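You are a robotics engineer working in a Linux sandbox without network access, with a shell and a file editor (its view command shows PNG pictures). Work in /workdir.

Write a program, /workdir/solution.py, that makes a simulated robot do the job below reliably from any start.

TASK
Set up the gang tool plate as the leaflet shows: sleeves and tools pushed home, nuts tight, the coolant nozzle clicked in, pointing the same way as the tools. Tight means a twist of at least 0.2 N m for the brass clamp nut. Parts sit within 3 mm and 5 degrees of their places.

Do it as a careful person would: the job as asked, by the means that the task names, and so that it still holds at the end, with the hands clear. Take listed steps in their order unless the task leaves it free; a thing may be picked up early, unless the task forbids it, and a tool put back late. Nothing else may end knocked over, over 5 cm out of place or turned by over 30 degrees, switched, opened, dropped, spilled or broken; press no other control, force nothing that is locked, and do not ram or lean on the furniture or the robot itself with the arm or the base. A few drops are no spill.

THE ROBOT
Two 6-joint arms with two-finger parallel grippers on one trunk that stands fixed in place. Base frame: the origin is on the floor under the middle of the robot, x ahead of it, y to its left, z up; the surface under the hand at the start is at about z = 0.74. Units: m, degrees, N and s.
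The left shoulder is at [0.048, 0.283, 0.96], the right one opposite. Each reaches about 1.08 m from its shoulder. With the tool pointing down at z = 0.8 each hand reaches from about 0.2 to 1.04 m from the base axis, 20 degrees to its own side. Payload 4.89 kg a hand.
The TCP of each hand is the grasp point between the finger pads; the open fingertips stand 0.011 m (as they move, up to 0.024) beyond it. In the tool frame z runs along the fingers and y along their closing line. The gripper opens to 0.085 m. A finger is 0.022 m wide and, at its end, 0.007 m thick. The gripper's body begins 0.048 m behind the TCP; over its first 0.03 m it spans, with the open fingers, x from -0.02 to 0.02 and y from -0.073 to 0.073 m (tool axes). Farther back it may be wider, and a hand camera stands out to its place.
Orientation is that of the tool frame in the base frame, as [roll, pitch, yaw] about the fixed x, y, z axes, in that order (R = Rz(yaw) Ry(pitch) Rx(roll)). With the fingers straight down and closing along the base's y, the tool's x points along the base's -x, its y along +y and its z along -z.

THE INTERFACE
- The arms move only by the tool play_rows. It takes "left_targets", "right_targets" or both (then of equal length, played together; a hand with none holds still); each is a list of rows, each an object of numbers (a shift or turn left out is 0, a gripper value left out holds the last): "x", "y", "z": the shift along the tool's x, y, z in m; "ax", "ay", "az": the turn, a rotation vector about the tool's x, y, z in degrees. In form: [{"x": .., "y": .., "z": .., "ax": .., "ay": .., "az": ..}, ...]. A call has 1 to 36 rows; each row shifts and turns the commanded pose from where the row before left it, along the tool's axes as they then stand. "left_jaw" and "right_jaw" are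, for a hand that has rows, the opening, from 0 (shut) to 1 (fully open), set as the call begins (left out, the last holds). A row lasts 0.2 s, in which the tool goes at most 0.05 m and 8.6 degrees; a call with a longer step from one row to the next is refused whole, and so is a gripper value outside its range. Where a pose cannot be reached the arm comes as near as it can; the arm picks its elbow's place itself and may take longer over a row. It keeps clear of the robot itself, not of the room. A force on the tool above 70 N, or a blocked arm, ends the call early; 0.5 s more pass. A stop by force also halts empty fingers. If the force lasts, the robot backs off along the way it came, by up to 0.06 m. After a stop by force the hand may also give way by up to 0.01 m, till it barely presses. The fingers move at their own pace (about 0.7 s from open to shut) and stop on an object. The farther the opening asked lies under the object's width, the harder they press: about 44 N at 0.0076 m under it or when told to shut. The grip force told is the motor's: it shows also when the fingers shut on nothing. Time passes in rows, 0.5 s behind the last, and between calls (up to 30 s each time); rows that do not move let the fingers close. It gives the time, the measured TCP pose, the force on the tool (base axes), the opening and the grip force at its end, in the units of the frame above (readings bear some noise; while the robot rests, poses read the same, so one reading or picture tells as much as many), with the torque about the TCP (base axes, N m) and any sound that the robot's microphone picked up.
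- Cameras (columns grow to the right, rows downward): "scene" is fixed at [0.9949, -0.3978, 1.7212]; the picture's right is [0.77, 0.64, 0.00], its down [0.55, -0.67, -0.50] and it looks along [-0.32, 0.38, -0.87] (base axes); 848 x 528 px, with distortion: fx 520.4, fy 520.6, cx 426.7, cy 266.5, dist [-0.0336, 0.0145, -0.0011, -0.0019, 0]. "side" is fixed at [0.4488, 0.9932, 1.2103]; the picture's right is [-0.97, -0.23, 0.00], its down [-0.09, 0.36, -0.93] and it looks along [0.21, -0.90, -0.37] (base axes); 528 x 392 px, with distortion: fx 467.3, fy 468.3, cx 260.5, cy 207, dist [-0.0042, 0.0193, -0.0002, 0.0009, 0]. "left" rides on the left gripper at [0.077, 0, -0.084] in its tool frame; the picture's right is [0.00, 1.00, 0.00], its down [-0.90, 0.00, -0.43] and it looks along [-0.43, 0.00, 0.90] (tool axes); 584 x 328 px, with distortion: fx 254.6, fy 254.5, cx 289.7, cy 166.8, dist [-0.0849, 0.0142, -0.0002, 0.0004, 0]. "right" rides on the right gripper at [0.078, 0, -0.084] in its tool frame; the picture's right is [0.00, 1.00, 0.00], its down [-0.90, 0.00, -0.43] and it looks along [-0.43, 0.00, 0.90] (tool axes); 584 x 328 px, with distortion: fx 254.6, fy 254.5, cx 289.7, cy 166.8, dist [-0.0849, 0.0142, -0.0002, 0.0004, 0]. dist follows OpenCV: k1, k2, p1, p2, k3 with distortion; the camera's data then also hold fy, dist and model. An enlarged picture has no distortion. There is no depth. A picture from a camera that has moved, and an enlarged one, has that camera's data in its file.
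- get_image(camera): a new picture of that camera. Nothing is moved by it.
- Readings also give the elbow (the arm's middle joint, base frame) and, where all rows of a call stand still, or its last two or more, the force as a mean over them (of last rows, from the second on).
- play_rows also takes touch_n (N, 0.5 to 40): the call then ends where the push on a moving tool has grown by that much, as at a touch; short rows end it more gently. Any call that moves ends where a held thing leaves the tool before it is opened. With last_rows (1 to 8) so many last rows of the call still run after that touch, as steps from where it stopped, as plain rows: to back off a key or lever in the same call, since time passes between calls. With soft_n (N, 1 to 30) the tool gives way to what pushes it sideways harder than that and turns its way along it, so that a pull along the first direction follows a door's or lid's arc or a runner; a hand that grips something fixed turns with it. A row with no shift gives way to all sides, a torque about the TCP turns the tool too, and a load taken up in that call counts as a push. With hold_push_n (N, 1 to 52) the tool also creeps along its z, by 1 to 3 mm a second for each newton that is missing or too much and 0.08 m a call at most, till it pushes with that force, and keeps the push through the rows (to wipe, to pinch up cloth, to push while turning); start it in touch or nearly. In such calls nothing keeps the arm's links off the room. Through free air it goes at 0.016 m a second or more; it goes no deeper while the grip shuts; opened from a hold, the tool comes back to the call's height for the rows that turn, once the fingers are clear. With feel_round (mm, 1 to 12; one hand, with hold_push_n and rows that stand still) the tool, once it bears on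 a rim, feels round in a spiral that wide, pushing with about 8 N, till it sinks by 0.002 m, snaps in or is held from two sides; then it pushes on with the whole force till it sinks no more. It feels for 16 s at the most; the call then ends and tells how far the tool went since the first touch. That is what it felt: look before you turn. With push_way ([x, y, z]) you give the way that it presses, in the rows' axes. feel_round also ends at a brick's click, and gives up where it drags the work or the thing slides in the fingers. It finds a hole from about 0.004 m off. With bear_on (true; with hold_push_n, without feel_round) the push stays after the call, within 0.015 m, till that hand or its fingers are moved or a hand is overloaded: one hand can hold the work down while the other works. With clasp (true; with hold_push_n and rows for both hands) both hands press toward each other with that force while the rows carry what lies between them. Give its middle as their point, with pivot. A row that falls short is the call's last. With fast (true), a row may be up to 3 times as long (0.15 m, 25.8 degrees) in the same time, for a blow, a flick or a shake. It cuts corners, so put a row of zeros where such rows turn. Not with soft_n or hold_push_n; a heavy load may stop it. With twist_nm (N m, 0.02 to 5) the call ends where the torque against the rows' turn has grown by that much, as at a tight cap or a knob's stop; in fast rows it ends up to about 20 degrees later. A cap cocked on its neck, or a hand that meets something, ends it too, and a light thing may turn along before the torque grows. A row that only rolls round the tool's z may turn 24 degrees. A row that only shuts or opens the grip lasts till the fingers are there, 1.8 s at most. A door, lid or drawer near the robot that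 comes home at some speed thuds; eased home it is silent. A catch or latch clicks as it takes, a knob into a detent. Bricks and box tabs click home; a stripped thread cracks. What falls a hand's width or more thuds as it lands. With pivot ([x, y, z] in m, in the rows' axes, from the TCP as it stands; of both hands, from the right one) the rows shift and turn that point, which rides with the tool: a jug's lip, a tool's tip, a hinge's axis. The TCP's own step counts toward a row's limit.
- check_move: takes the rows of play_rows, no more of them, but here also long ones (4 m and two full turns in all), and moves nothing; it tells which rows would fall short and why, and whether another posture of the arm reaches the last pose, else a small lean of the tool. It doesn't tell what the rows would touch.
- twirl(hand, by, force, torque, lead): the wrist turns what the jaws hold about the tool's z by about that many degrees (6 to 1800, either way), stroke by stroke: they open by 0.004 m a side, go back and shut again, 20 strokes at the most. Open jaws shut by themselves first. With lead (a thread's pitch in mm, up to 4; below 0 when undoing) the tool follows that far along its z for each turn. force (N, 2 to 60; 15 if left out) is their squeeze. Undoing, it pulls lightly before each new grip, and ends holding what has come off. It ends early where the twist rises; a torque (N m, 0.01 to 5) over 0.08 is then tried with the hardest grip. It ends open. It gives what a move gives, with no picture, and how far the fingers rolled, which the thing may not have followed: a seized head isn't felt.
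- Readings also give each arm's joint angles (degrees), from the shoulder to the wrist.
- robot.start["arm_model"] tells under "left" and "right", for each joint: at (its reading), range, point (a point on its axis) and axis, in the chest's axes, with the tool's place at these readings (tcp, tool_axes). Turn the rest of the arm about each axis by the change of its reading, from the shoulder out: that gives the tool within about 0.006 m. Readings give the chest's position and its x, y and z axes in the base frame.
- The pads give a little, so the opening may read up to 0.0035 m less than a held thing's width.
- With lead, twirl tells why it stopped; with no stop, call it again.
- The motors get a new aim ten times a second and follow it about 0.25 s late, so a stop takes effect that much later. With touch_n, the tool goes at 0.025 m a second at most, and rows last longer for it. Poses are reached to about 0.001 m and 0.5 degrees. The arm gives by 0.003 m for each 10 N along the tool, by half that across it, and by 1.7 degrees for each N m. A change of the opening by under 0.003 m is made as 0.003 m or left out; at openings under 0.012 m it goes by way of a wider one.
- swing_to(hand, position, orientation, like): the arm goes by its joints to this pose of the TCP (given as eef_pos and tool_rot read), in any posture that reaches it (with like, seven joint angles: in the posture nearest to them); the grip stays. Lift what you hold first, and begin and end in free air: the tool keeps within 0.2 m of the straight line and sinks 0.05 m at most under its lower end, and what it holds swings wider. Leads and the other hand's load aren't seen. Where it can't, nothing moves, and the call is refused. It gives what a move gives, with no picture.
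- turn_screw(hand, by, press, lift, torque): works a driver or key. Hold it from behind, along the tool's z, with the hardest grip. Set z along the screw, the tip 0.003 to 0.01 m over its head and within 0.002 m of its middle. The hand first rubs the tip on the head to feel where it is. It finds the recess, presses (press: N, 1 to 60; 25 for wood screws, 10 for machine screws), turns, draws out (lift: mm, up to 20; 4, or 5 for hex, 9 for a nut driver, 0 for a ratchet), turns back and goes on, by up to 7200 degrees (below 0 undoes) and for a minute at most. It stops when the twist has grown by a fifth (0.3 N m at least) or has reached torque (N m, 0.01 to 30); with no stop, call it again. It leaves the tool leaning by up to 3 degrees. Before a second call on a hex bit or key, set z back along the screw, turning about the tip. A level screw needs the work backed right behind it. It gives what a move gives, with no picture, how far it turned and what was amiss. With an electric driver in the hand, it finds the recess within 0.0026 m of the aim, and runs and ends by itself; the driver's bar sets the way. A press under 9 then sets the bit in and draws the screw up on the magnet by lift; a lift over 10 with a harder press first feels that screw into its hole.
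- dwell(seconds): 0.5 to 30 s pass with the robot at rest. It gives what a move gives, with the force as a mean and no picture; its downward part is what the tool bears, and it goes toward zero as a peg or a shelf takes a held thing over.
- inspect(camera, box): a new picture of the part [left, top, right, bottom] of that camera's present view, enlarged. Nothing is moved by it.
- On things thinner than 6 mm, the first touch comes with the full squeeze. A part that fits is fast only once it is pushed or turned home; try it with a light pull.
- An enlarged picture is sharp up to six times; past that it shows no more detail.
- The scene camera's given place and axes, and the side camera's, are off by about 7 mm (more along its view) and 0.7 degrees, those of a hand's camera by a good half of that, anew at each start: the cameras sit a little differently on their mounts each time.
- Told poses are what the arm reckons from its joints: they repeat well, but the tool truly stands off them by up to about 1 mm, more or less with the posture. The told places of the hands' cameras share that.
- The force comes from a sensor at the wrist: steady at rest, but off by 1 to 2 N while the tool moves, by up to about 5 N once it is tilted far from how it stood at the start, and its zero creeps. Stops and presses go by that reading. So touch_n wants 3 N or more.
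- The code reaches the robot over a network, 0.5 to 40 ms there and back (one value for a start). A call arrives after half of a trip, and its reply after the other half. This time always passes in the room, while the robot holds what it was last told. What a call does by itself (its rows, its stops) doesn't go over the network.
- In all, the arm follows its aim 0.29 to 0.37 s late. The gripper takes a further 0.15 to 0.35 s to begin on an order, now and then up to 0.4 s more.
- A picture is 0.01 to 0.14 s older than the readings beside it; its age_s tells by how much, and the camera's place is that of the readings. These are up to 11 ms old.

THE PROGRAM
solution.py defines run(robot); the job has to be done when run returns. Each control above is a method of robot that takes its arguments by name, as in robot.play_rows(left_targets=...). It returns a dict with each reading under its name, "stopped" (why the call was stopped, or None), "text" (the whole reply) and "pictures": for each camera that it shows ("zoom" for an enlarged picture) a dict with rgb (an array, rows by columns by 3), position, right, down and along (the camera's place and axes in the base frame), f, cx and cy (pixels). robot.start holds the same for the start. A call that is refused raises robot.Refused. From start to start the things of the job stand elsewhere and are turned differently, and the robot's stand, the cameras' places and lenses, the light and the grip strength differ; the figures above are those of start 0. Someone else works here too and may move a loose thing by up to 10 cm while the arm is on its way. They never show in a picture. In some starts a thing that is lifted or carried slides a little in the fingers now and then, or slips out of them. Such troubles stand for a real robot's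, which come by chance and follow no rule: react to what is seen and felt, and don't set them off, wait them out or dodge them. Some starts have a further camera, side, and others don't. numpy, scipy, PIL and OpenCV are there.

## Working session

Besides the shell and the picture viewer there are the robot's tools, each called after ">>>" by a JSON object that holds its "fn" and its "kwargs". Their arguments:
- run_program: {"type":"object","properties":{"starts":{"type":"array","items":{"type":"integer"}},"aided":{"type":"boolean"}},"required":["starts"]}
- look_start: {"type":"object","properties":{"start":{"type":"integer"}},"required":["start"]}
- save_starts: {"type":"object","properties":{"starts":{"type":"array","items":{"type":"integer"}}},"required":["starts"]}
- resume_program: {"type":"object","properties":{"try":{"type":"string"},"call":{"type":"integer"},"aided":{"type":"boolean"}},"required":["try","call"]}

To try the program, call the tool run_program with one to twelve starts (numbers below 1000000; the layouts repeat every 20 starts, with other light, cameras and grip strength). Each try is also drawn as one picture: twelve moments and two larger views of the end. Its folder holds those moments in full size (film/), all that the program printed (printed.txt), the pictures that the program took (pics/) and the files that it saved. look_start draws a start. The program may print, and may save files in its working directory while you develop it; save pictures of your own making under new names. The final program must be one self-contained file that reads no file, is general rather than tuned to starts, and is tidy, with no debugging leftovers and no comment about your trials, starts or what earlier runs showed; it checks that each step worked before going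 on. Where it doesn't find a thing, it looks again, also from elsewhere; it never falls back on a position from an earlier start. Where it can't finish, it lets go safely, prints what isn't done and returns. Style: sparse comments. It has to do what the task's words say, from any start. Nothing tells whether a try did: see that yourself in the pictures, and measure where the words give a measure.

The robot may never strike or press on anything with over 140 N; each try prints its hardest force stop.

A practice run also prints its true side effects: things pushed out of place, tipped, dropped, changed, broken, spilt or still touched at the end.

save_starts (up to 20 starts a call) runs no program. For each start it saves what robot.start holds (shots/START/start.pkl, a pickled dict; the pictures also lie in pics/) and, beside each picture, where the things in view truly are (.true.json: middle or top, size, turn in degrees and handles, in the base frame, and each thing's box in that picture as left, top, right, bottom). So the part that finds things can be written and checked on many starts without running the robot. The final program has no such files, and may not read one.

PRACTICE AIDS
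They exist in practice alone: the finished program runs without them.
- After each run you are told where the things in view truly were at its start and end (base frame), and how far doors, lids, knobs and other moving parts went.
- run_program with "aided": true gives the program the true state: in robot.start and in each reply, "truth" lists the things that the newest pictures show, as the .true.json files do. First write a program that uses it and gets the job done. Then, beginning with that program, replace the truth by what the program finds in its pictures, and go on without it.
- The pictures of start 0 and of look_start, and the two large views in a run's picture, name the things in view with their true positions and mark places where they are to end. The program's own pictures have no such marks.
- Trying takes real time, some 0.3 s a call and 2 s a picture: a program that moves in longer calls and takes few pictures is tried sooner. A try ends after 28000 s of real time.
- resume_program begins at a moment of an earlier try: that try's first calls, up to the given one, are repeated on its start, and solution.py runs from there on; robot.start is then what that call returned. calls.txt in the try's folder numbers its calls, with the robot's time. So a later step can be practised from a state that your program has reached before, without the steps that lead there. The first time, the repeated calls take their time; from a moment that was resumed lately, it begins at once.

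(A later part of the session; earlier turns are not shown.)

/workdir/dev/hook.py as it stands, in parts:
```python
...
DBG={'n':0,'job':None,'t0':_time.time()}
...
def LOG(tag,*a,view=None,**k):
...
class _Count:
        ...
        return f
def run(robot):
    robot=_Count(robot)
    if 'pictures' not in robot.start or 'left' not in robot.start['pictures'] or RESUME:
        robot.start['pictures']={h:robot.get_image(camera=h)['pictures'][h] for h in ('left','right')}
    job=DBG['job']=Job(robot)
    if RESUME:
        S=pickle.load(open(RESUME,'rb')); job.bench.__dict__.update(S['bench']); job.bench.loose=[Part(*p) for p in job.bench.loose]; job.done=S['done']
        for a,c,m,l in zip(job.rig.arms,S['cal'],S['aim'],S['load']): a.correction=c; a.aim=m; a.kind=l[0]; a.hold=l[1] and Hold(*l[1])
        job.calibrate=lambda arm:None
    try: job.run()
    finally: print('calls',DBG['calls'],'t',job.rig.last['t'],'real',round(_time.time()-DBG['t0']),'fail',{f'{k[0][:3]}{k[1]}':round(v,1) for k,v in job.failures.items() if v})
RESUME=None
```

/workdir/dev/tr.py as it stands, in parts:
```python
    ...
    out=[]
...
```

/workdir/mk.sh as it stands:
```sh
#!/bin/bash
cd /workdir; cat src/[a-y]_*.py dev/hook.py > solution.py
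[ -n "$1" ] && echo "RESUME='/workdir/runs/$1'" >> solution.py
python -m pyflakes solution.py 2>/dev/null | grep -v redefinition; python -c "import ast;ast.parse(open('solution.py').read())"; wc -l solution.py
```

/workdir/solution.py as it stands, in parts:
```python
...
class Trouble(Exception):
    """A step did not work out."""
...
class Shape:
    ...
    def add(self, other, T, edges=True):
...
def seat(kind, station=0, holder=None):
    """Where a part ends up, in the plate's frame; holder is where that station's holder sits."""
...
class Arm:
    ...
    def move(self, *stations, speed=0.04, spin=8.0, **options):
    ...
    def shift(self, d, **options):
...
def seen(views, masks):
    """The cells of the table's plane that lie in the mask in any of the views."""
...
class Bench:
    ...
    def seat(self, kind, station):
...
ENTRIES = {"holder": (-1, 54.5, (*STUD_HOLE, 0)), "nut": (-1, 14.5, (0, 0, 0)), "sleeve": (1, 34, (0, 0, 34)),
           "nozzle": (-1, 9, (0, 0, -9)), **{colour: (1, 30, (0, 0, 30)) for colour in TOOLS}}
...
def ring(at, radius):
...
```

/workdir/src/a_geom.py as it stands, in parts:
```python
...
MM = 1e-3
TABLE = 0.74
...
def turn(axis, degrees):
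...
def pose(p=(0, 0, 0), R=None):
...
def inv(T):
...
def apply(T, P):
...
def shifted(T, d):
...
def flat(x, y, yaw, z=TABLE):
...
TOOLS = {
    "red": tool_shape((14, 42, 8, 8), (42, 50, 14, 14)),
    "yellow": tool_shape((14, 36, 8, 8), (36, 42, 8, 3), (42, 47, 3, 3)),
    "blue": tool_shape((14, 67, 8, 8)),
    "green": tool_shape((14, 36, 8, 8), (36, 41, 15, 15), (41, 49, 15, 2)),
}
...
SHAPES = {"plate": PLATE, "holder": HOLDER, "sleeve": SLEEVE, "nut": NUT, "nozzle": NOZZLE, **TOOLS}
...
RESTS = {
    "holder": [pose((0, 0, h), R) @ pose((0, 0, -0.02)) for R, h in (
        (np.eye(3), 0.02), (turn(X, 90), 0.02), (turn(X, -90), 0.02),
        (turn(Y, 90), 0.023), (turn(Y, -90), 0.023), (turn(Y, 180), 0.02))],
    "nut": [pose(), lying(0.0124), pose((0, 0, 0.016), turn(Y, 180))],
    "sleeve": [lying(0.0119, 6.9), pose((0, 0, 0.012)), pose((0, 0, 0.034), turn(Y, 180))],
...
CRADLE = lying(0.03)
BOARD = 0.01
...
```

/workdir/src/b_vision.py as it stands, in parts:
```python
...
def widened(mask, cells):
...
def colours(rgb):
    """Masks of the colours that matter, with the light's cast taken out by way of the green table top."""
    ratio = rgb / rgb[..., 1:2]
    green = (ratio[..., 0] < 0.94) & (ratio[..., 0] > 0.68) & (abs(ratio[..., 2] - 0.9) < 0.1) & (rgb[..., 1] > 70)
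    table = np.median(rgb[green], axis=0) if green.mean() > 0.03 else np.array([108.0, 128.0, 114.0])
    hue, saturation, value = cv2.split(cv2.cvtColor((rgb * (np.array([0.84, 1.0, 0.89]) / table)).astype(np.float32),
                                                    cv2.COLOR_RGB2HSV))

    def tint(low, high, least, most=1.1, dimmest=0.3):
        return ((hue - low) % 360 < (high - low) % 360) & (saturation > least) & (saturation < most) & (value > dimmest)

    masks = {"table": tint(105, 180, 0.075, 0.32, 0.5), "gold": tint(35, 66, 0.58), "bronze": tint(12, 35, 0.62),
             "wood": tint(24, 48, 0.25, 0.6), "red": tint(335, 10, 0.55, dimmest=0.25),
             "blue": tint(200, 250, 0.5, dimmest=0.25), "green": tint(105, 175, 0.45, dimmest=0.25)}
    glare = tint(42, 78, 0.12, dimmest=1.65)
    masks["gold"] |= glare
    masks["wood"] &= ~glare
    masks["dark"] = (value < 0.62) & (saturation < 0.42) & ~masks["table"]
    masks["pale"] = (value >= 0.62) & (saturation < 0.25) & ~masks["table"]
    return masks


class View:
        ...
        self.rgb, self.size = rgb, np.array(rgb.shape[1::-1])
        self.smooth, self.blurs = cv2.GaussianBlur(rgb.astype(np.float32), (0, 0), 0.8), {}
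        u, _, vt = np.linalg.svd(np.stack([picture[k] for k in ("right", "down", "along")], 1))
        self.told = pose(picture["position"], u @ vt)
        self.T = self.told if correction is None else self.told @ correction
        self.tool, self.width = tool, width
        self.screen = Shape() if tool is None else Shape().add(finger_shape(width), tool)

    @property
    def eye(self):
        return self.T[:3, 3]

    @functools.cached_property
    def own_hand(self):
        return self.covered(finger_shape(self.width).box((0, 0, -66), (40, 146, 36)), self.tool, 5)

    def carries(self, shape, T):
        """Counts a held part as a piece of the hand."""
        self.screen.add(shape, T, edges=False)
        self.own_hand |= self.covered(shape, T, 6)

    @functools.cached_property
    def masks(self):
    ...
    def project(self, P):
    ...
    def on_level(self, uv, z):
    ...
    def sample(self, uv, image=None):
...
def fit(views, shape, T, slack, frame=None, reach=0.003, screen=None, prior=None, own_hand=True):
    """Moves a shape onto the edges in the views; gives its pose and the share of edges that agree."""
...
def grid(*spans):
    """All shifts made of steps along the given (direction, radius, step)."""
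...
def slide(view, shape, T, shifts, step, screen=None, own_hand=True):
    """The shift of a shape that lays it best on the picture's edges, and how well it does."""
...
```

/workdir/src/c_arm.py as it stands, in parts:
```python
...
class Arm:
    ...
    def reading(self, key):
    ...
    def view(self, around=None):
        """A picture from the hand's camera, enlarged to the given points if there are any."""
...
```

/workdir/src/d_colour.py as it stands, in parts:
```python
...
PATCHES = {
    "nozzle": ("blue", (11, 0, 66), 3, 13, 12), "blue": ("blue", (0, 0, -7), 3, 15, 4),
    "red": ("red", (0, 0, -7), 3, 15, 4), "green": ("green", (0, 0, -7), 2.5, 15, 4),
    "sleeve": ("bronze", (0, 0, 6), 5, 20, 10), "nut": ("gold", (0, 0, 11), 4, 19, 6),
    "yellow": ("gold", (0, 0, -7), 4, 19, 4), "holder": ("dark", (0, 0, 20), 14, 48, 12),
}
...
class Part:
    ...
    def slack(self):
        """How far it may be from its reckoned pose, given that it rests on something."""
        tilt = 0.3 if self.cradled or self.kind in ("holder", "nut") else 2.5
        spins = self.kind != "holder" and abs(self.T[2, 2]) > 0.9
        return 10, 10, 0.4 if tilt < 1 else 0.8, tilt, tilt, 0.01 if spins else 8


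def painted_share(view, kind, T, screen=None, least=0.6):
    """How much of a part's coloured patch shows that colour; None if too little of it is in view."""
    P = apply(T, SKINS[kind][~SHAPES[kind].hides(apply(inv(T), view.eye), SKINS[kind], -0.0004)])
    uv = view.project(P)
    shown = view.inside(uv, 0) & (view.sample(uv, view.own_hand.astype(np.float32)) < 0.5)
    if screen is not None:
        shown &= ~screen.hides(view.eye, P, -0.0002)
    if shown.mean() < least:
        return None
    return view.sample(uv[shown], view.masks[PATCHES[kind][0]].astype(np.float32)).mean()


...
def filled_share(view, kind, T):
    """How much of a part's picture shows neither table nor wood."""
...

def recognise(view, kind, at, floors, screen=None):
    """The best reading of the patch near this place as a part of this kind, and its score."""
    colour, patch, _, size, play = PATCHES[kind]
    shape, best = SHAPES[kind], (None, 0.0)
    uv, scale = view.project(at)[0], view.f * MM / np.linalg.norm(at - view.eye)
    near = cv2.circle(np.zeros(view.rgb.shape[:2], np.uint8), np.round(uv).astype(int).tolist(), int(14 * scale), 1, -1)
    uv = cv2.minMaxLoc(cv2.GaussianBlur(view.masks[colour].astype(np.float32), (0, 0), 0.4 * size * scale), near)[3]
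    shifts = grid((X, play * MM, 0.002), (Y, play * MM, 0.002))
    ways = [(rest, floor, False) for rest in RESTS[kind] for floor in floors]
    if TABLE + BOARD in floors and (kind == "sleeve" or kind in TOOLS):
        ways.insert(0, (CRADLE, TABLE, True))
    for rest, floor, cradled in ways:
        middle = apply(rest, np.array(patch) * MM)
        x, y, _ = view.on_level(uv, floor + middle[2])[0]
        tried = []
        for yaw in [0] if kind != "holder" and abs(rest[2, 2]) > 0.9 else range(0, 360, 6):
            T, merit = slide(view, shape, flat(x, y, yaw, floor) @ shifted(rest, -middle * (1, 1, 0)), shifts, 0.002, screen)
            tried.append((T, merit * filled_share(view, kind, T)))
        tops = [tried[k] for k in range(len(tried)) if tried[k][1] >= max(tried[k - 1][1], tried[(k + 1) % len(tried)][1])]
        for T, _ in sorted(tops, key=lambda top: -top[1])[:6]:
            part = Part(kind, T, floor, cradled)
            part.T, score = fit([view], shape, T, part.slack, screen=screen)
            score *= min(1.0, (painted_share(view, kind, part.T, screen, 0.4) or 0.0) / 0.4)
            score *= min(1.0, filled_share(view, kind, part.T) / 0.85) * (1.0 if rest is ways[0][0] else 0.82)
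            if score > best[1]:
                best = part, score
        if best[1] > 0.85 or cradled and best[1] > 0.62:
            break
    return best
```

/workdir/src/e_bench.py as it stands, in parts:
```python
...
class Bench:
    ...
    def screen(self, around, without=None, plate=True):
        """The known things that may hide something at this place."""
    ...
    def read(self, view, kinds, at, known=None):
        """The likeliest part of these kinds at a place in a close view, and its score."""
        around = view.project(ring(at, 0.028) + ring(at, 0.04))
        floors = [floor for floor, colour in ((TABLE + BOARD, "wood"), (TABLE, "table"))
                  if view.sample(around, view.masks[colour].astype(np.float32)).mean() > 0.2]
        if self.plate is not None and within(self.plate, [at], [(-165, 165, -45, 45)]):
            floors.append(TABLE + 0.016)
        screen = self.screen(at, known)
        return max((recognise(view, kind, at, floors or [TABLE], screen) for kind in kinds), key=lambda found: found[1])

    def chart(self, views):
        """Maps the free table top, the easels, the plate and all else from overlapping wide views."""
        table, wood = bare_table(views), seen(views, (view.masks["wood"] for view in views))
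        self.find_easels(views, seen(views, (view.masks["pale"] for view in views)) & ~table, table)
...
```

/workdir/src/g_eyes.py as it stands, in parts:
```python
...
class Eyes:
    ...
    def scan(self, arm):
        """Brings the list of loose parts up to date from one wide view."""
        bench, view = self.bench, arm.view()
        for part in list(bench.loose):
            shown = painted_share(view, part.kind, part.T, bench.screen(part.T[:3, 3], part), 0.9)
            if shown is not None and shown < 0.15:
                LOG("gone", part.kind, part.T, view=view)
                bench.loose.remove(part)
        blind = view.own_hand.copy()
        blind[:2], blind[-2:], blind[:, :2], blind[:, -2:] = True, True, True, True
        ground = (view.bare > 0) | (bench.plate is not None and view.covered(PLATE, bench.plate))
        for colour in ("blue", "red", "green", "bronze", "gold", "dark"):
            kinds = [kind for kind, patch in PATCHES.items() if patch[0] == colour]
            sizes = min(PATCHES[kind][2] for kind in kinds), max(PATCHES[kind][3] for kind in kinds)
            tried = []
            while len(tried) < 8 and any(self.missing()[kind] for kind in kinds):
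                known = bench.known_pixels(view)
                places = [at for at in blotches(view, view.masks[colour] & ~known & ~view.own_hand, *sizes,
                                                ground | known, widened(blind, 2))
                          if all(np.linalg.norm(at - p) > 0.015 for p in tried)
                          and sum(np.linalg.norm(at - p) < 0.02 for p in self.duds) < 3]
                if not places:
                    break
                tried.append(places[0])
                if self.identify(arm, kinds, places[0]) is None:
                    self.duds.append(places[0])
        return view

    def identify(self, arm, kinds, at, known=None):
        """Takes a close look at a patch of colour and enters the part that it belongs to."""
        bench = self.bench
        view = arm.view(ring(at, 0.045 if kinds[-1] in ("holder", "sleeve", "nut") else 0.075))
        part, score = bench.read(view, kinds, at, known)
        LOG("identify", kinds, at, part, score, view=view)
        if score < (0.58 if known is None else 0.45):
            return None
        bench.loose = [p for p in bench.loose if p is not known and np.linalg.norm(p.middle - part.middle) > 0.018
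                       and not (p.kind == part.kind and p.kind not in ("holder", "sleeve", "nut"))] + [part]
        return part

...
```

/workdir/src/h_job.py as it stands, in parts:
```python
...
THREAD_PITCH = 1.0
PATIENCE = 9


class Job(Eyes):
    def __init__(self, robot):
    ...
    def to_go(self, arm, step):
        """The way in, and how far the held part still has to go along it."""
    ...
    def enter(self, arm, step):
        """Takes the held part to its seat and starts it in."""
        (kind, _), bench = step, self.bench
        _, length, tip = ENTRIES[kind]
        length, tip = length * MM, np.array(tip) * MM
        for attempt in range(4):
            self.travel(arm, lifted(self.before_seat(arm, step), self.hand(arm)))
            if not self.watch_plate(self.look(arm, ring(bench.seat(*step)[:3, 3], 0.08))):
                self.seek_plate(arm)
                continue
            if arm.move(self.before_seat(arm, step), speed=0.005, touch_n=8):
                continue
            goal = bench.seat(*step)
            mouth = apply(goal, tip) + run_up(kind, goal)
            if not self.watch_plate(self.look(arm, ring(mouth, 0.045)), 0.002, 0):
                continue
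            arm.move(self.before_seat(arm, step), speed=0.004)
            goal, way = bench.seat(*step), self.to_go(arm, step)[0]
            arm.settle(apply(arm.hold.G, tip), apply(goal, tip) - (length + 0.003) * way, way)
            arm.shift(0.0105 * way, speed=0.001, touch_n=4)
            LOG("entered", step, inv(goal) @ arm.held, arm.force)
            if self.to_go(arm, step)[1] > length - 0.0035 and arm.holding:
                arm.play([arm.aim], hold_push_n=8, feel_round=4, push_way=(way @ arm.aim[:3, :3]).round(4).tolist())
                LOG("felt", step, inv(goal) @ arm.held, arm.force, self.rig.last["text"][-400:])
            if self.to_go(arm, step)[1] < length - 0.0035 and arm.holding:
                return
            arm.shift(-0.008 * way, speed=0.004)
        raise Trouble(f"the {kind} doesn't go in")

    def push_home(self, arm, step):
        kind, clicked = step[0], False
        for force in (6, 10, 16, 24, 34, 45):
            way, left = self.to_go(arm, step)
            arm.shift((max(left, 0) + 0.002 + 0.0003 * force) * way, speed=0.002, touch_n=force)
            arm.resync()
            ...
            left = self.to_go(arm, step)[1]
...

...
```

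View /workdir/v/a.png

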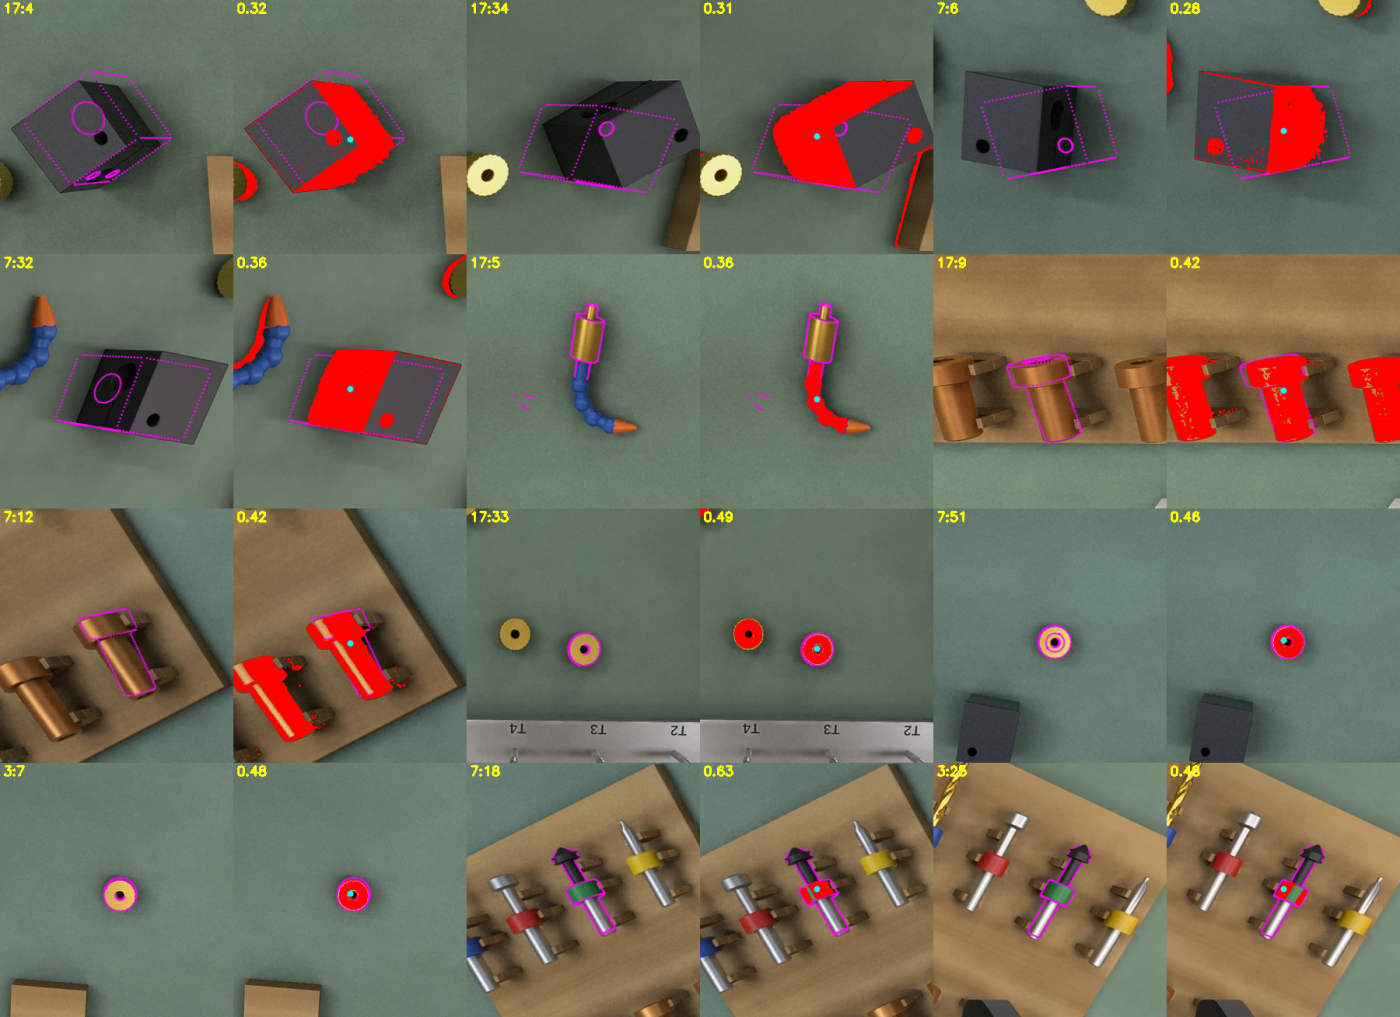

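```bash
cd /workdir && grep -E " c(24[5-9]|25[0-9]|31[0-9]) " runs/015_start7/log.txt | cut -c1-180; echo; grep -E " c(3[78][0-9]|39[0-9]|40[0-9]) " runs/015_start3/log.txt | grep -v ",.*,.*," | cut -c1-220; echo;  grep -E "(entered|felt)" runs/015_start{3,7}/log.txt | cut -d: -f2- | cut -c1-110
```

```text
113 c247 t385 identify ['sleeve'] [ 0.651 -0.205  0.77 ] sleeve[ 646.9 -207.6  770. ][ 0.6 90.  19.8]C 0.375
114 c249 t385 identify ['sleeve'] [ 0.657 -0.203  0.755] sleeve[ 646.5 -206.8  769.8][-179.2   89.7 -153.7]C 0.803
    c249 t385 moved ('sleeve', 0) the sleeve isn't where it was
    c249 t385 pick ('sleeve', 0) right 0.0952
115 c251 t389 identify ['sleeve'] [ 0.652 -0.204  0.77 ] sleeve[ 647.1 -207.7  770. ][ 1.1 90.  20.6]C 0.38
116 c253 t389 identify ['sleeve'] [ 0.658 -0.202  0.755] sleeve[ 646.5 -206.9  769.8][-179.2   89.7 -153.7]C 0.784
    c253 t389 moved ('sleeve', 0) the sleeve isn't where it was
    c253 t389 pick ('sleeve', 0) right 0.103
117 c255 t393 identify ['sleeve'] [ 0.674 -0.253  0.77 ] sleeve[ 670.5 -257.4  769.9][-179.2   89.7 -153.6]C 0.797
118 c259 t396 near sleeve 0.862 [0.3 0.3 0.2][-0.2  0.4 -0.1]
133 c311 t491 identify ['sleeve'] [ 0.698 -0.304  0.77 ] sleeve[ 698.3 -308.5  761.9][-178.4   86.4 -157.2]0.75 0.322
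134 c313 t491 identify ['sleeve'] [ 0.706 -0.304  0.755] sleeve[ 695.  -308.   769.9][-179.2   89.7 -153.6]C 0.801
    c313 t491 moved ('sleeve', 2) the sleeve isn't where it was
    c313 t491 pick ('sleeve', 2) right 0.105
135 c315 t494 identify ['sleeve'] [ 0.722 -0.354  0.77 ] sleeve[ 722.4 -358.7  762. ][-178.3   86.1 -157.7]0.75 0.372
136 c317 t494 identify ['sleeve'] [ 0.73  -0.354  0.755] sleeve[ 719.8 -359.3  770. ][ 178.6   90.  -161.6]C 0.383
    c317 t494 moved ('sleeve', 2) the sleeve isn't where it was
    c317 t494 pick ('sleeve', 2) right 0.0955
137 c319 t497 identify ['sleeve'] [ 0.7   -0.305  0.77 ] sleeve[ 694.9 -307.8  769.8][-179.2   89.8 -153.7]C 0.783

    c375 t551 reach_in -0.000745 None
    c377 t553 closed red 0.0192 [0.1 0.  0.2][-0. -0. -0.]
146 c380 t560 held red 0.749 [-0.1 -0.1  0. ][ 0.  -0.1 -0.1]
147 c380 t560 plate 0.708 [-0.1  0.4  0. ][0.  0.  0.1]
148 c382 t563 held red 0.655 [-0.   0.3  0. ][ 0.  -0.1 -0. ]
149 c382 t563 plate 0.582 [ 0.6 -0.   0. ][0.  0.  0.8]
    c387 t570 entered ('red', 0) [  0.6   0.5 -28.6][ 0.1 -0.5  0. ] [ 0.8 -0.4 -0.4]
    c390 t584 trouble ('red', 0) the red has slipped out of the fingers
150 c393 t586 gone nut [769.  -57.9 739.9][ 0. -0. -0.]
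151 c393 t586 gone nut [689.6  57.3 739.9][-0.  0. -0.]
152 c394 t586 identify ['nut', 'yellow'] [0.692 0.058 0.755] nut[690.5  57.7 739.9][0. 0. 0.]0.74 0.328
153 c395 t586 identify ['nut', 'yellow'] [0.741 0.04  0.755] nut[744.8  38.  739.9][0. 0. 0.]0.74 0.865
154 c400 t596 gone nut [725.  478.5 740. ][-0.1  0.  -0. ]
155 c401 t596 identify ['red'] [0.755 0.15  0.755] red[767.5 146.6 750. ][-0.2 88.6  5.1]0.74 0.688
156 c402 t596 identify ['nut', 'yellow'] [0.691 0.063 0.755] nut[692.5  55.9 740. ][0.1 0.  0. ]0.74 0.964
157 c403 t596 identify ['nut', 'yellow'] [0.727 0.476 0.755] nut[726.7 477.8 740. ][0. 0. 0.]0.74 0.469
158 c407 t603 gone nut [744.8  38.  739.9][0. 0. 0.]
159 c407 t603 gone red [767.5 146.6 750. ][-0.2 88.6  5.1]
160 c408 t603 identify ['red'] [0.752 0.17  0.755] red[760.7 170.1 766.1][ 0.4 88.6  7.6]0.756 0.654

    c149 t206 entered ('holder', 0) [-0.2 -0.3 47.2][0.2 0.2 0. ] [ 0.4 -0.9 -4.7]
    c178 t248 entered ('holder', 1) [-0.1 -0.4 53.5][-0.1 -0.1  0. ] [-0.4 -0.6 -4.9]
    c179 t254 felt ('holder', 1) [-0.5  0.2  0.6][ 0.2 -0.1  0. ] [-0.8 -0.3 -1.4] ht_elbow: [-0.031, -0.3299,
    c209 t298 entered ('holder', 2) [-0.1  0.6 53. ][ 0.   0.1 -0. ] [ 0.1 -0.5 -4.7]
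    c210 t304 felt ('holder', 2) [ 0.4 -0.1 -0.9][-0.1 -0.  -0.1] [ 0.9 -0.7 -2.1] ght_elbow: [0.4189, -0.2642
    c236 t342 entered ('holder', 3) [ 0.3  0.5 54.8][ 0.2 -0.3 -0.1] [ 0.  -0.9 -3.7]
    c237 t349 felt ('holder', 3) [-1.4  0.4  9.9][ 0.6 -0.5 -0. ] [-0.2 -1.4 -4.3] ] / right_elbow: [-0.0319, 
    c267 t398 entered ('sleeve', 0) [  0.1  -0.3 -25.9][-0.2  0.4  0.2] [0.2 0.1 0.1]
    c295 t438 entered ('sleeve', 1) [ -1.   -0.2 -25.8][0.3 0.3 0.1] [0.  0.8 0.3]
    c326 t484 entered ('sleeve', 2) [ -0.4   0.1 -26. ][-0.2 -0.3 -0.2] [ 0.4 -0.9 -0.2]
    c356 t526 entered ('sleeve', 3) [  0.4  -0.3 -25.9][-0.4 -0.3 -0.3] [ 0.5 -0.5 -0.5]
    c387 t570 entered ('red', 0) [  0.6   0.5 -28.6][ 0.1 -0.5  0. ] [ 0.8 -0.4 -0.4]
    c388 t581 felt ('red', 0) [-12.4  -3.2   5.1][-0.3 -0.7 -2.6] [ 1.2 -0.8  0. ] , 92.8, 92.7, 22.6] / right
    c136 t167 entered ('holder', 0) [-0.9  0.1 52.9][-0.1  0.1 -0.3] [-0.3  0.7 -4.6]
    c137 t171 felt ('holder', 0) [-1.3 -0.4 37.3][-0.4 -0.2  0.1] [ 0.5  0.1 -1.9] right_elbow: [-0.0309, -0.3
    c170 t223 entered ('holder', 1) [-0.2  0.3 52.7][-0.3 -0.4  0.3] [ 0.3  0.3 -4.2]
    c171 t230 felt ('holder', 1) [ 0.2 -0.4 -0.6][-0.2  0.1  0.2] [ 0.1  0.9 -1.8]  / right_elbow: [-0.032, -0
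    c199 t271 entered ('holder', 2) [-0.5 -0.  53.2][-0.1 -0.1 -0.1] [ 0.4  0.8 -4.8]
    c200 t288 felt ('holder', 2) [-0.7 -4.1 52.3][-0.1 -0.5 -3.1] [-3.1 -2.9  2.8]  / right_grip_width: 0.0399
    c208 t296 entered ('holder', 2) [ 0.3 -0.2 52.9][ 0.2  0.4 -0.2] [-0.1  1.  -4.9]
    c209 t304 felt ('holder', 2) [ 1.   0.1 -0.8][ 0.2 -0.1 -0.1] [-1.1  1.5 -1.2] ght_elbow: [0.383, -0.2861,
    c234 t338 entered ('holder', 3) [-0.2  0.2 52.8][-0.3  0.2 -0.1] [ 0.   0.2 -4.3]
    c235 t359 felt ('holder', 3) [ 1.5 -0.3 19.6][-0.6  1.  -0. ] [ 1.1  0.2 -3.8] ow: [-0.0351, -0.327, 1.364
    c274 t419 entered ('sleeve', 0) [ -0.7   0.6 -34.1][ 0.1 -0.1  0.1] [-0.2  0.2  0.1]
    c275 t425 felt ('sleeve', 0) [-2.7  0.3  0. ][ 0.8  2.  -0.1] [-0.9  1.3  0.6] lbow: [0.3981, -0.206, 1.10
    c302 t461 entered ('sleeve', 1) [ -0.2   0.  -32.7][-0.   0.1 -0.1] [-0.4  0.7 -1. ]
    c303 t481 felt ('sleeve', 1) [-6.2  0.2  3.4][0.7 1.  3.3] [-1.8  0.7 -0.7] ight_elbow: [0.3781, -0.25, 1.
    c339 t524 entered ('sleeve', 2) [ -0.4  -0.2 -25.5][ 0.   0.2 -0. ] [-0.5  1.7 -0.2]
    c451 t686 entered ('sleeve', 3) [ -0.4  -0.2 -26. ][0.  0.2 0.2] [-0.4  0.9 -0.1]
    c1147 t1716 entered ('red', 0) [ -0.5   0.1 -21.2][-0.4 -0.3 -0. ] [0.1 0.8 0.7]
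    c1216 t1838 entered ('yellow', 1) [ -0.7  -0.1 -22. ][-0.1  0.3 -0.2] [-0.5  1.2  0.9]
```

```bash
cd /workdir && python - <<'EOF'
p='src/b_vision.py'; s=open(p).read()
s=s.replace('''"green": tint(105, 175, 0.45, dimmest=0.25)}''','''"green": tint(105, 175, 0.38, dimmest=0.35)}''')
s=s.replace('''    masks["dark"] = (value < 0.62) & (saturation < 0.42) & ~masks["table"]
''','''    masks["dark"] = (value < 0.78) & (saturation < 0.42) & ~tint(105, 180, 0.075, 0.32, 0.36) & ~masks["wood"]
''')
open(p,'w').write(s)
p='src/d_colour.py'; s=open(p).read()
s=s.replace('''"nozzle": ("blue", (11, 0, 66), 3, 13, 12)''','''"nozzle": ("blue", (7, 0, 64), 3, 13, 16)''').replace('''("dark", (0, 0, 20), 14, 48, 12)''','''("dark", (0, 0, 20), 14, 48, 14)''')
s=s.replace('''    return view.sample(uv[shown], view.masks[PATCHES[kind][0]].astype(np.float32)).mean()
''','''    mask = widened(view.masks[PATCHES[kind][0]], int(np.ceil(0.0007 * view.f / np.linalg.norm(P[0] - view.eye))))
    return view.sample(uv[shown], mask.astype(np.float32)).mean()
''')
old=s[s.index('def recognise('):]
new='''def rated(view, part, screen):
    """A part fitted to the view from where it is thought to be, and a score for its edges and colours."""
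    T, score = fit([view], part.shape, part.T, part.slack, screen=screen)
    score *= min(1.0, (painted_share(view, part.kind, T, screen, 0.4) or 0.0) / 0.5)
    return Part(part.kind, T, part.floor, part.cradled), score * min(1.0, filled_share(view, part.kind, T) / 0.85)


def polished(view, part, screen):
    """The best of the fits that start near the part's pose."""
    found = [rated(view, part, screen)]
    if found[0][1] < 0.8:
        centre, shifts = pose(part.middle), grid((X, 0.004, 0.001), (Y, 0.004, 0.001))
        for yaw in [0] if part.spins else (0, -3, 3, -6, 6):
            T = slide(view, part.shape, centre @ pose(R=turn(Z, yaw)) @ inv(centre) @ part.T, shifts, 0.001, screen)[0]
            found.append(rated(view, Part(part.kind, T, part.floor, part.cradled), screen))
    return max(found, key=lambda fitted: fitted[1])


def recognise(view, kind, at, floors, screen=None):
    """The best reading of the patch near this place as a part of this kind, and its score."""
    colour, patch, _, size, play = PATCHES[kind]
    shape, best = SHAPES[kind], (None, 0.0)
    uv, scale = view.project(at)[0], view.f * MM / np.linalg.norm(at - view.eye)
    near = cv2.circle(np.zeros(view.rgb.shape[:2], np.uint8), np.round(uv).astype(int).tolist(), int(14 * scale), 1, -1)
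    uv = cv2.minMaxLoc(cv2.GaussianBlur(view.masks[colour].astype(np.float32), (0, 0), 0.4 * size * scale), near)[3]
    shifts = grid((X, play * MM, 0.002), (Y, play * MM, 0.002))
    ways = [(rest, floor, False) for rest in RESTS[kind] for floor in floors]
    if TABLE + BOARD in floors and (kind == "sleeve" or kind in TOOLS):
        ways.insert(0, (CRADLE, TABLE, True))
    for rest, floor, cradled in ways:
        middle = apply(rest, np.array(patch) * MM)
        x, y, _ = view.on_level(uv, floor + middle[2])[0]
        tried = []
        for yaw in [0] if Part(kind, rest).spins else range(0, 360, 6):
            T, merit = slide(view, shape, flat(x, y, yaw, floor) @ shifted(rest, -middle * (1, 1, 0)), shifts, 0.002, screen)
            tried.append((T, merit * filled_share(view, kind, T)))
        tops = [tried[k] for k in range(len(tried)) if tried[k][1] >= max(tried[k - 1][1], tried[(k + 1) % len(tried)][1])]
        fits = [rated(view, Part(kind, T, floor, cradled), screen) for T, _ in sorted(tops, key=lambda top: -top[1])[:6]]
        part, score = max(fits, key=lambda fitted: fitted[1])
        if 0.25 < score < 0.8:
            part, score = polished(view, part, screen)
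        score *= 1.0 if rest is ways[0][0] else 0.82
        if score > best[1]:
            best = part, score
        if best[1] > 0.8 or cradled and best[1] > 0.56:
            break
    return best
'''
s=s.replace(old,new)
s=s.replace('''    @property
    def slack(self):''','''    @property
    def spins(self):
        """Whether it looks the same however it is turned on its support."""
        return self.kind != "holder" and abs(self.T[2, 2]) > 0.9

    @property
    def slack(self):''').replace('''        spins = self.kind != "holder" and abs(self.T[2, 2]) > 0.9
        return 10, 10, 0.4 if tilt < 1 else 0.8, tilt, tilt, 0.01 if spins else 8''','''        return 10, 10, 0.4 if tilt < 1 else 0.8, tilt, tilt, 0.01 if self.spins else 8''')
open(p,'w').write(s)
p='src/e_bench.py'; s=open(p).read()
s=s.replace('''        screen = self.screen(at, known)
        return max((recognise(view, kind, at, floors or [TABLE], screen) for kind in kinds), key=lambda found: found[1])
''','''        screen = self.screen(at, known)
        found = [] if known is None else [polished(view, known, screen)]
        if not found or found[0][1] < 0.75:
            found += [recognise(view, kind, at, floors or [TABLE], screen) for kind in kinds]
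        return max(found, key=lambda reading: reading[1])
''')
open(p,'w').write(s)
p='src/g_eyes.py'; s=open(p).read()
s=s.replace("if shown is not None and shown < 0.15:","if shown is not None and shown < 0.15 and filled_share(view, part.kind, part.T) < 0.6:")
s=s.replace("(0.58 if known is None else 0.45)","(0.54 if known is None else 0.45)")
open(p,'w').write(s)
EOF
export OMP_NUM_THREADS=1; python dev/u4.py 45 015_start17 > /tmp/a & python dev/u4.py 40 015_start7 015_start3 > /tmp/b; wait; cat /tmp/a /tmp/b
```

```text
17 31 s 001:hol 0.95 | 002:hol 0.86 | 003:hol 0.94 | 004:hol 0.97 | 005:noz 0.93 | 006:yel 0.49 BAD(606,159,-20) | 007:noz 0.83 | 008:gre 0.80 | 009:sle 0.91 | 010:sle 0.86 | 011:yel 0.84 | 012:red 0.67 | 013:gre 0.74 | 014:nut 0.88 | 015:blu 0.64 | 016:red 0.62 | 017:yel 0.32 BAD(174,5,-0) | 018:nut 0.87 | 020:blu 0.67 | 021:gre 0.78 | 022:sle 0.79 | 023:sle 0.81 | 024:sle 0.91 | 025:nut 0.96 | 026:nut 0.24 BAD(276,90,22) | 027:nut 0.00 BAD(824,90,22) | 028:none | 030:blu 0.81 | 031:nut 0.17 BAD(281,90,12) | 032:nut 0.63 BAD(57,0,-0) | 033:nut 0.69 | 034:hol 0.93 | 036:nut 0.83 BAD(57,0,-0) | 037:nut 0.86 | 050:nut 0.90 | 051:hol 0.93 | 056:gre 0.79 | 057:nut 0.92 BAD(56,0,-0) | 058:nut 0.93 | 059:nut 0.82 | 061:blu 0.80 | 062:yel 0.27 BAD(175,179,0) | 063:nut 0.82 | 064:blu 0.80 | 065:nut 0.24 BAD(272,90,22)
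7 26 s 001:noz 0.91 | 002:nut 0.83 | 003:hol 0.90 | 004:hol 0.85 | 005:nut 0.80 | 006:hol 0.87 | 008:nut 0.84 BAD(221,0,-0) | 009:nut 0.86 | 011:gre 0.74 | 012:sle 0.73 | 013:sle 0.72 | 014:sle 0.76 | 015:sle 0.72 | 016:yel 0.78 | 017:red 0.61 | 018:gre 0.80 | 019:hol 0.93 | 020:blu 0.64 | 021:nut 0.24 BAD(747,90,22) | 022:blu 0.68 | 023:red 0.71 | 024:gre 0.72 | 025:sle 0.89 | 026:yel 0.38 BAD(167,7,-0) | 028:blu 0.84 | 029:red 0.80 | 030:yel 0.19 BAD(181,5,-20) | 031:nut 0.93 | 032:hol 0.91 | 046:nut 0.83 | 047:nut 0.87 | 048:hol 0.92 | 051:nut 0.72 | 052:blu 0.76 | 053:red 0.63 | 054:nut 0.87 | 055:blu 0.79 | 056:red 0.70 | 057:gre 0.75 | 060:blu 0.78
3 33 s 001:nut 0.89 BAD(260,0,-0) | 002:hol 0.91 | 003:hol 0.94 | 005:noz 0.85 | 006:nut 0.95 | 007:nut 0.61 BAD(260,0,-0) | 008:nut 0.96 | 009:hol 0.94 | 010:hol 0.79 | 011:sle 0.86 | 012:yel 0.77 | 014:red 0.74 | 015:gre 0.79 | 016:sle 0.87 | 017:sle 0.84 | 018:nut 0.87 | 019:blu 0.76 | 020:nut 0.89 | 024:blu 0.74 | 025:gre 0.72 | 026:sle 0.82 | 027:nut 0.23 BAD(317,90,22) | 028:gre 0.69 | 029:nut 0.60 | 031:blu 0.79 | 032:gre 0.73 | 033:yel 0.21 BAD(166,174,-0) | 034:nut 0.83 | 035:gre 0.76 | 048:nut 0.94 BAD(259,0,-0) | 050:blu 0.75 | 051:nut 0.15 BAD(321,90,22) | 052:nut 0.67 | 053:nut 0.91 | 054:blu 0.78 | 055:nut 0.87 BAD(261,0,-0) | 059:gre 0.80 | 060:nut 0.81 | 062:blu 0.76 | 063:nut 0.84
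```

```bash
cd /workdir && python - <<'EOF'
p='src/h_job.py'; s=open(p).read()
old=s[s.index('            arm.shift(0.0105 * way, speed=0.001, touch_n=4)'):s.index('        raise Trouble(f"the {kind} doesn\'t go in")')]
new='''            start = arm.aim
            for offset in SEARCH:
                if self.poke(arm, step, shifted(start, goal[:3, :3] @ offset)):
                    return
            arm.move(start, speed=0.004)
'''
s=s.replace(old,new)
s=s.replace('''    def push_home(self, arm, step):''','''    def poke(self, arm, step, start):
        """Tries the held part at its seat from a pose just short of it; tells whether it has gone in."""
        way, length = self.to_go(arm, step)[0], ENTRIES[step[0]][1] * MM
        back = shifted(arm.aim, way * ((start[:3, 3] - arm.aim[:3, 3]) @ way))
        arm.play([back, start] + [shifted(start, d * MM * way) for d in range(1, 11)], touch_n=POKE)
        if not arm.holding:
            raise Trouble(f"the {step[0]} has slipped out of the fingers")
        LOG("poke", step, inv(self.bench.seat(*step)) @ arm.held, arm.force)
        return self.to_go(arm, step)[1] < length - 0.0035

    def push_home(self, arm, step):''')
s=s.replace('''PATIENCE = 9
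''','''PATIENCE = 9
POKE = 8
SEARCH = [np.zeros(3)] + ring(np.zeros(3), 0.001)[::2] + ring(np.zeros(3), 0.002)
''')
open(p,'w').write(s)
p='dev/hook.py'; s=open(p).read()
s=s.replace("def run(robot):\n    robot=_Count(robot)",'''import warnings; warnings.simplefilter('ignore')
EXPERIMENT=False
def _experiment():
    real=Job.poke; seen=set()
    def poke(self,arm,step,start):
        key='tool' if step[0] in TOOLS else step[0]
        if key not in seen:
            seen.add(key); goal=self.bench.seat(*step); way,length=self.to_go(arm,step)[0],ENTRIES[step[0]][1]*MM; out=[]
            for off in [(x,0) for x in (-2.1,-1.4,-.7,0,.7,1.4,2.1)]+[(0,y) for y in (-2.1,-1.4,-.7,.7,1.4,2.1)]:
                S=shifted(start,goal[:3,:3]@np.r_[off,0]*MM)
                arm.play([shifted(S,-0.002*way),S,S]); a=apply(inv(goal)@arm.held,np.array(ENTRIES[step[0]][2])*MM)-np.array(ENTRIES[step[0]][2])*MM
                st=arm.play([shifted(S,d*MM*way) for d in range(1,9)],touch_n=POKE)
                b=apply(inv(goal)@arm.held,np.array(ENTRIES[step[0]][2])*MM)-np.array(ENTRIES[step[0]][2])*MM
                LOG('EXP',step,off,a[:2]*1e3,b[:2]*1e3,(length-self.to_go(arm,step)[1])*1e3,bool(st),arm.force,arm.width*1e3)
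                arm.move(shifted(arm.aim, way*((start[:3,3]-arm.aim[:3,3])@way)),speed=0.002)
                if not arm.holding: break
            raise Again()
        return real(self,arm,step,start)
    Job.poke=poke; ent=Job.enter
    def enter(self,arm,step):
        try: ent(self,arm,step)
        except Again: ent(self,arm,step)
    Job.enter=enter
class Again(Exception): pass
def run(robot):
    if EXPERIMENT: _experiment()
    robot=_Count(robot)''')
s=s.replace("    try: job.run()\n","""    real_attempt=job.attempt
    def attempt(*a):
        if _time.time()-DBG['t0']>LIMIT: job.failures[a[0]]+=99; print('dev time limit'); return
        return real_attempt(*a)
    job.attempt=attempt
    try: job.run()
""").replace("RESUME=None","RESUME=None\nLIMIT=2700")
open(p,'w').write(s)
EOF
./mk.sh; echo "EXPERIMENT=True" >> solution.py
```

```text
2079 solution.py
```

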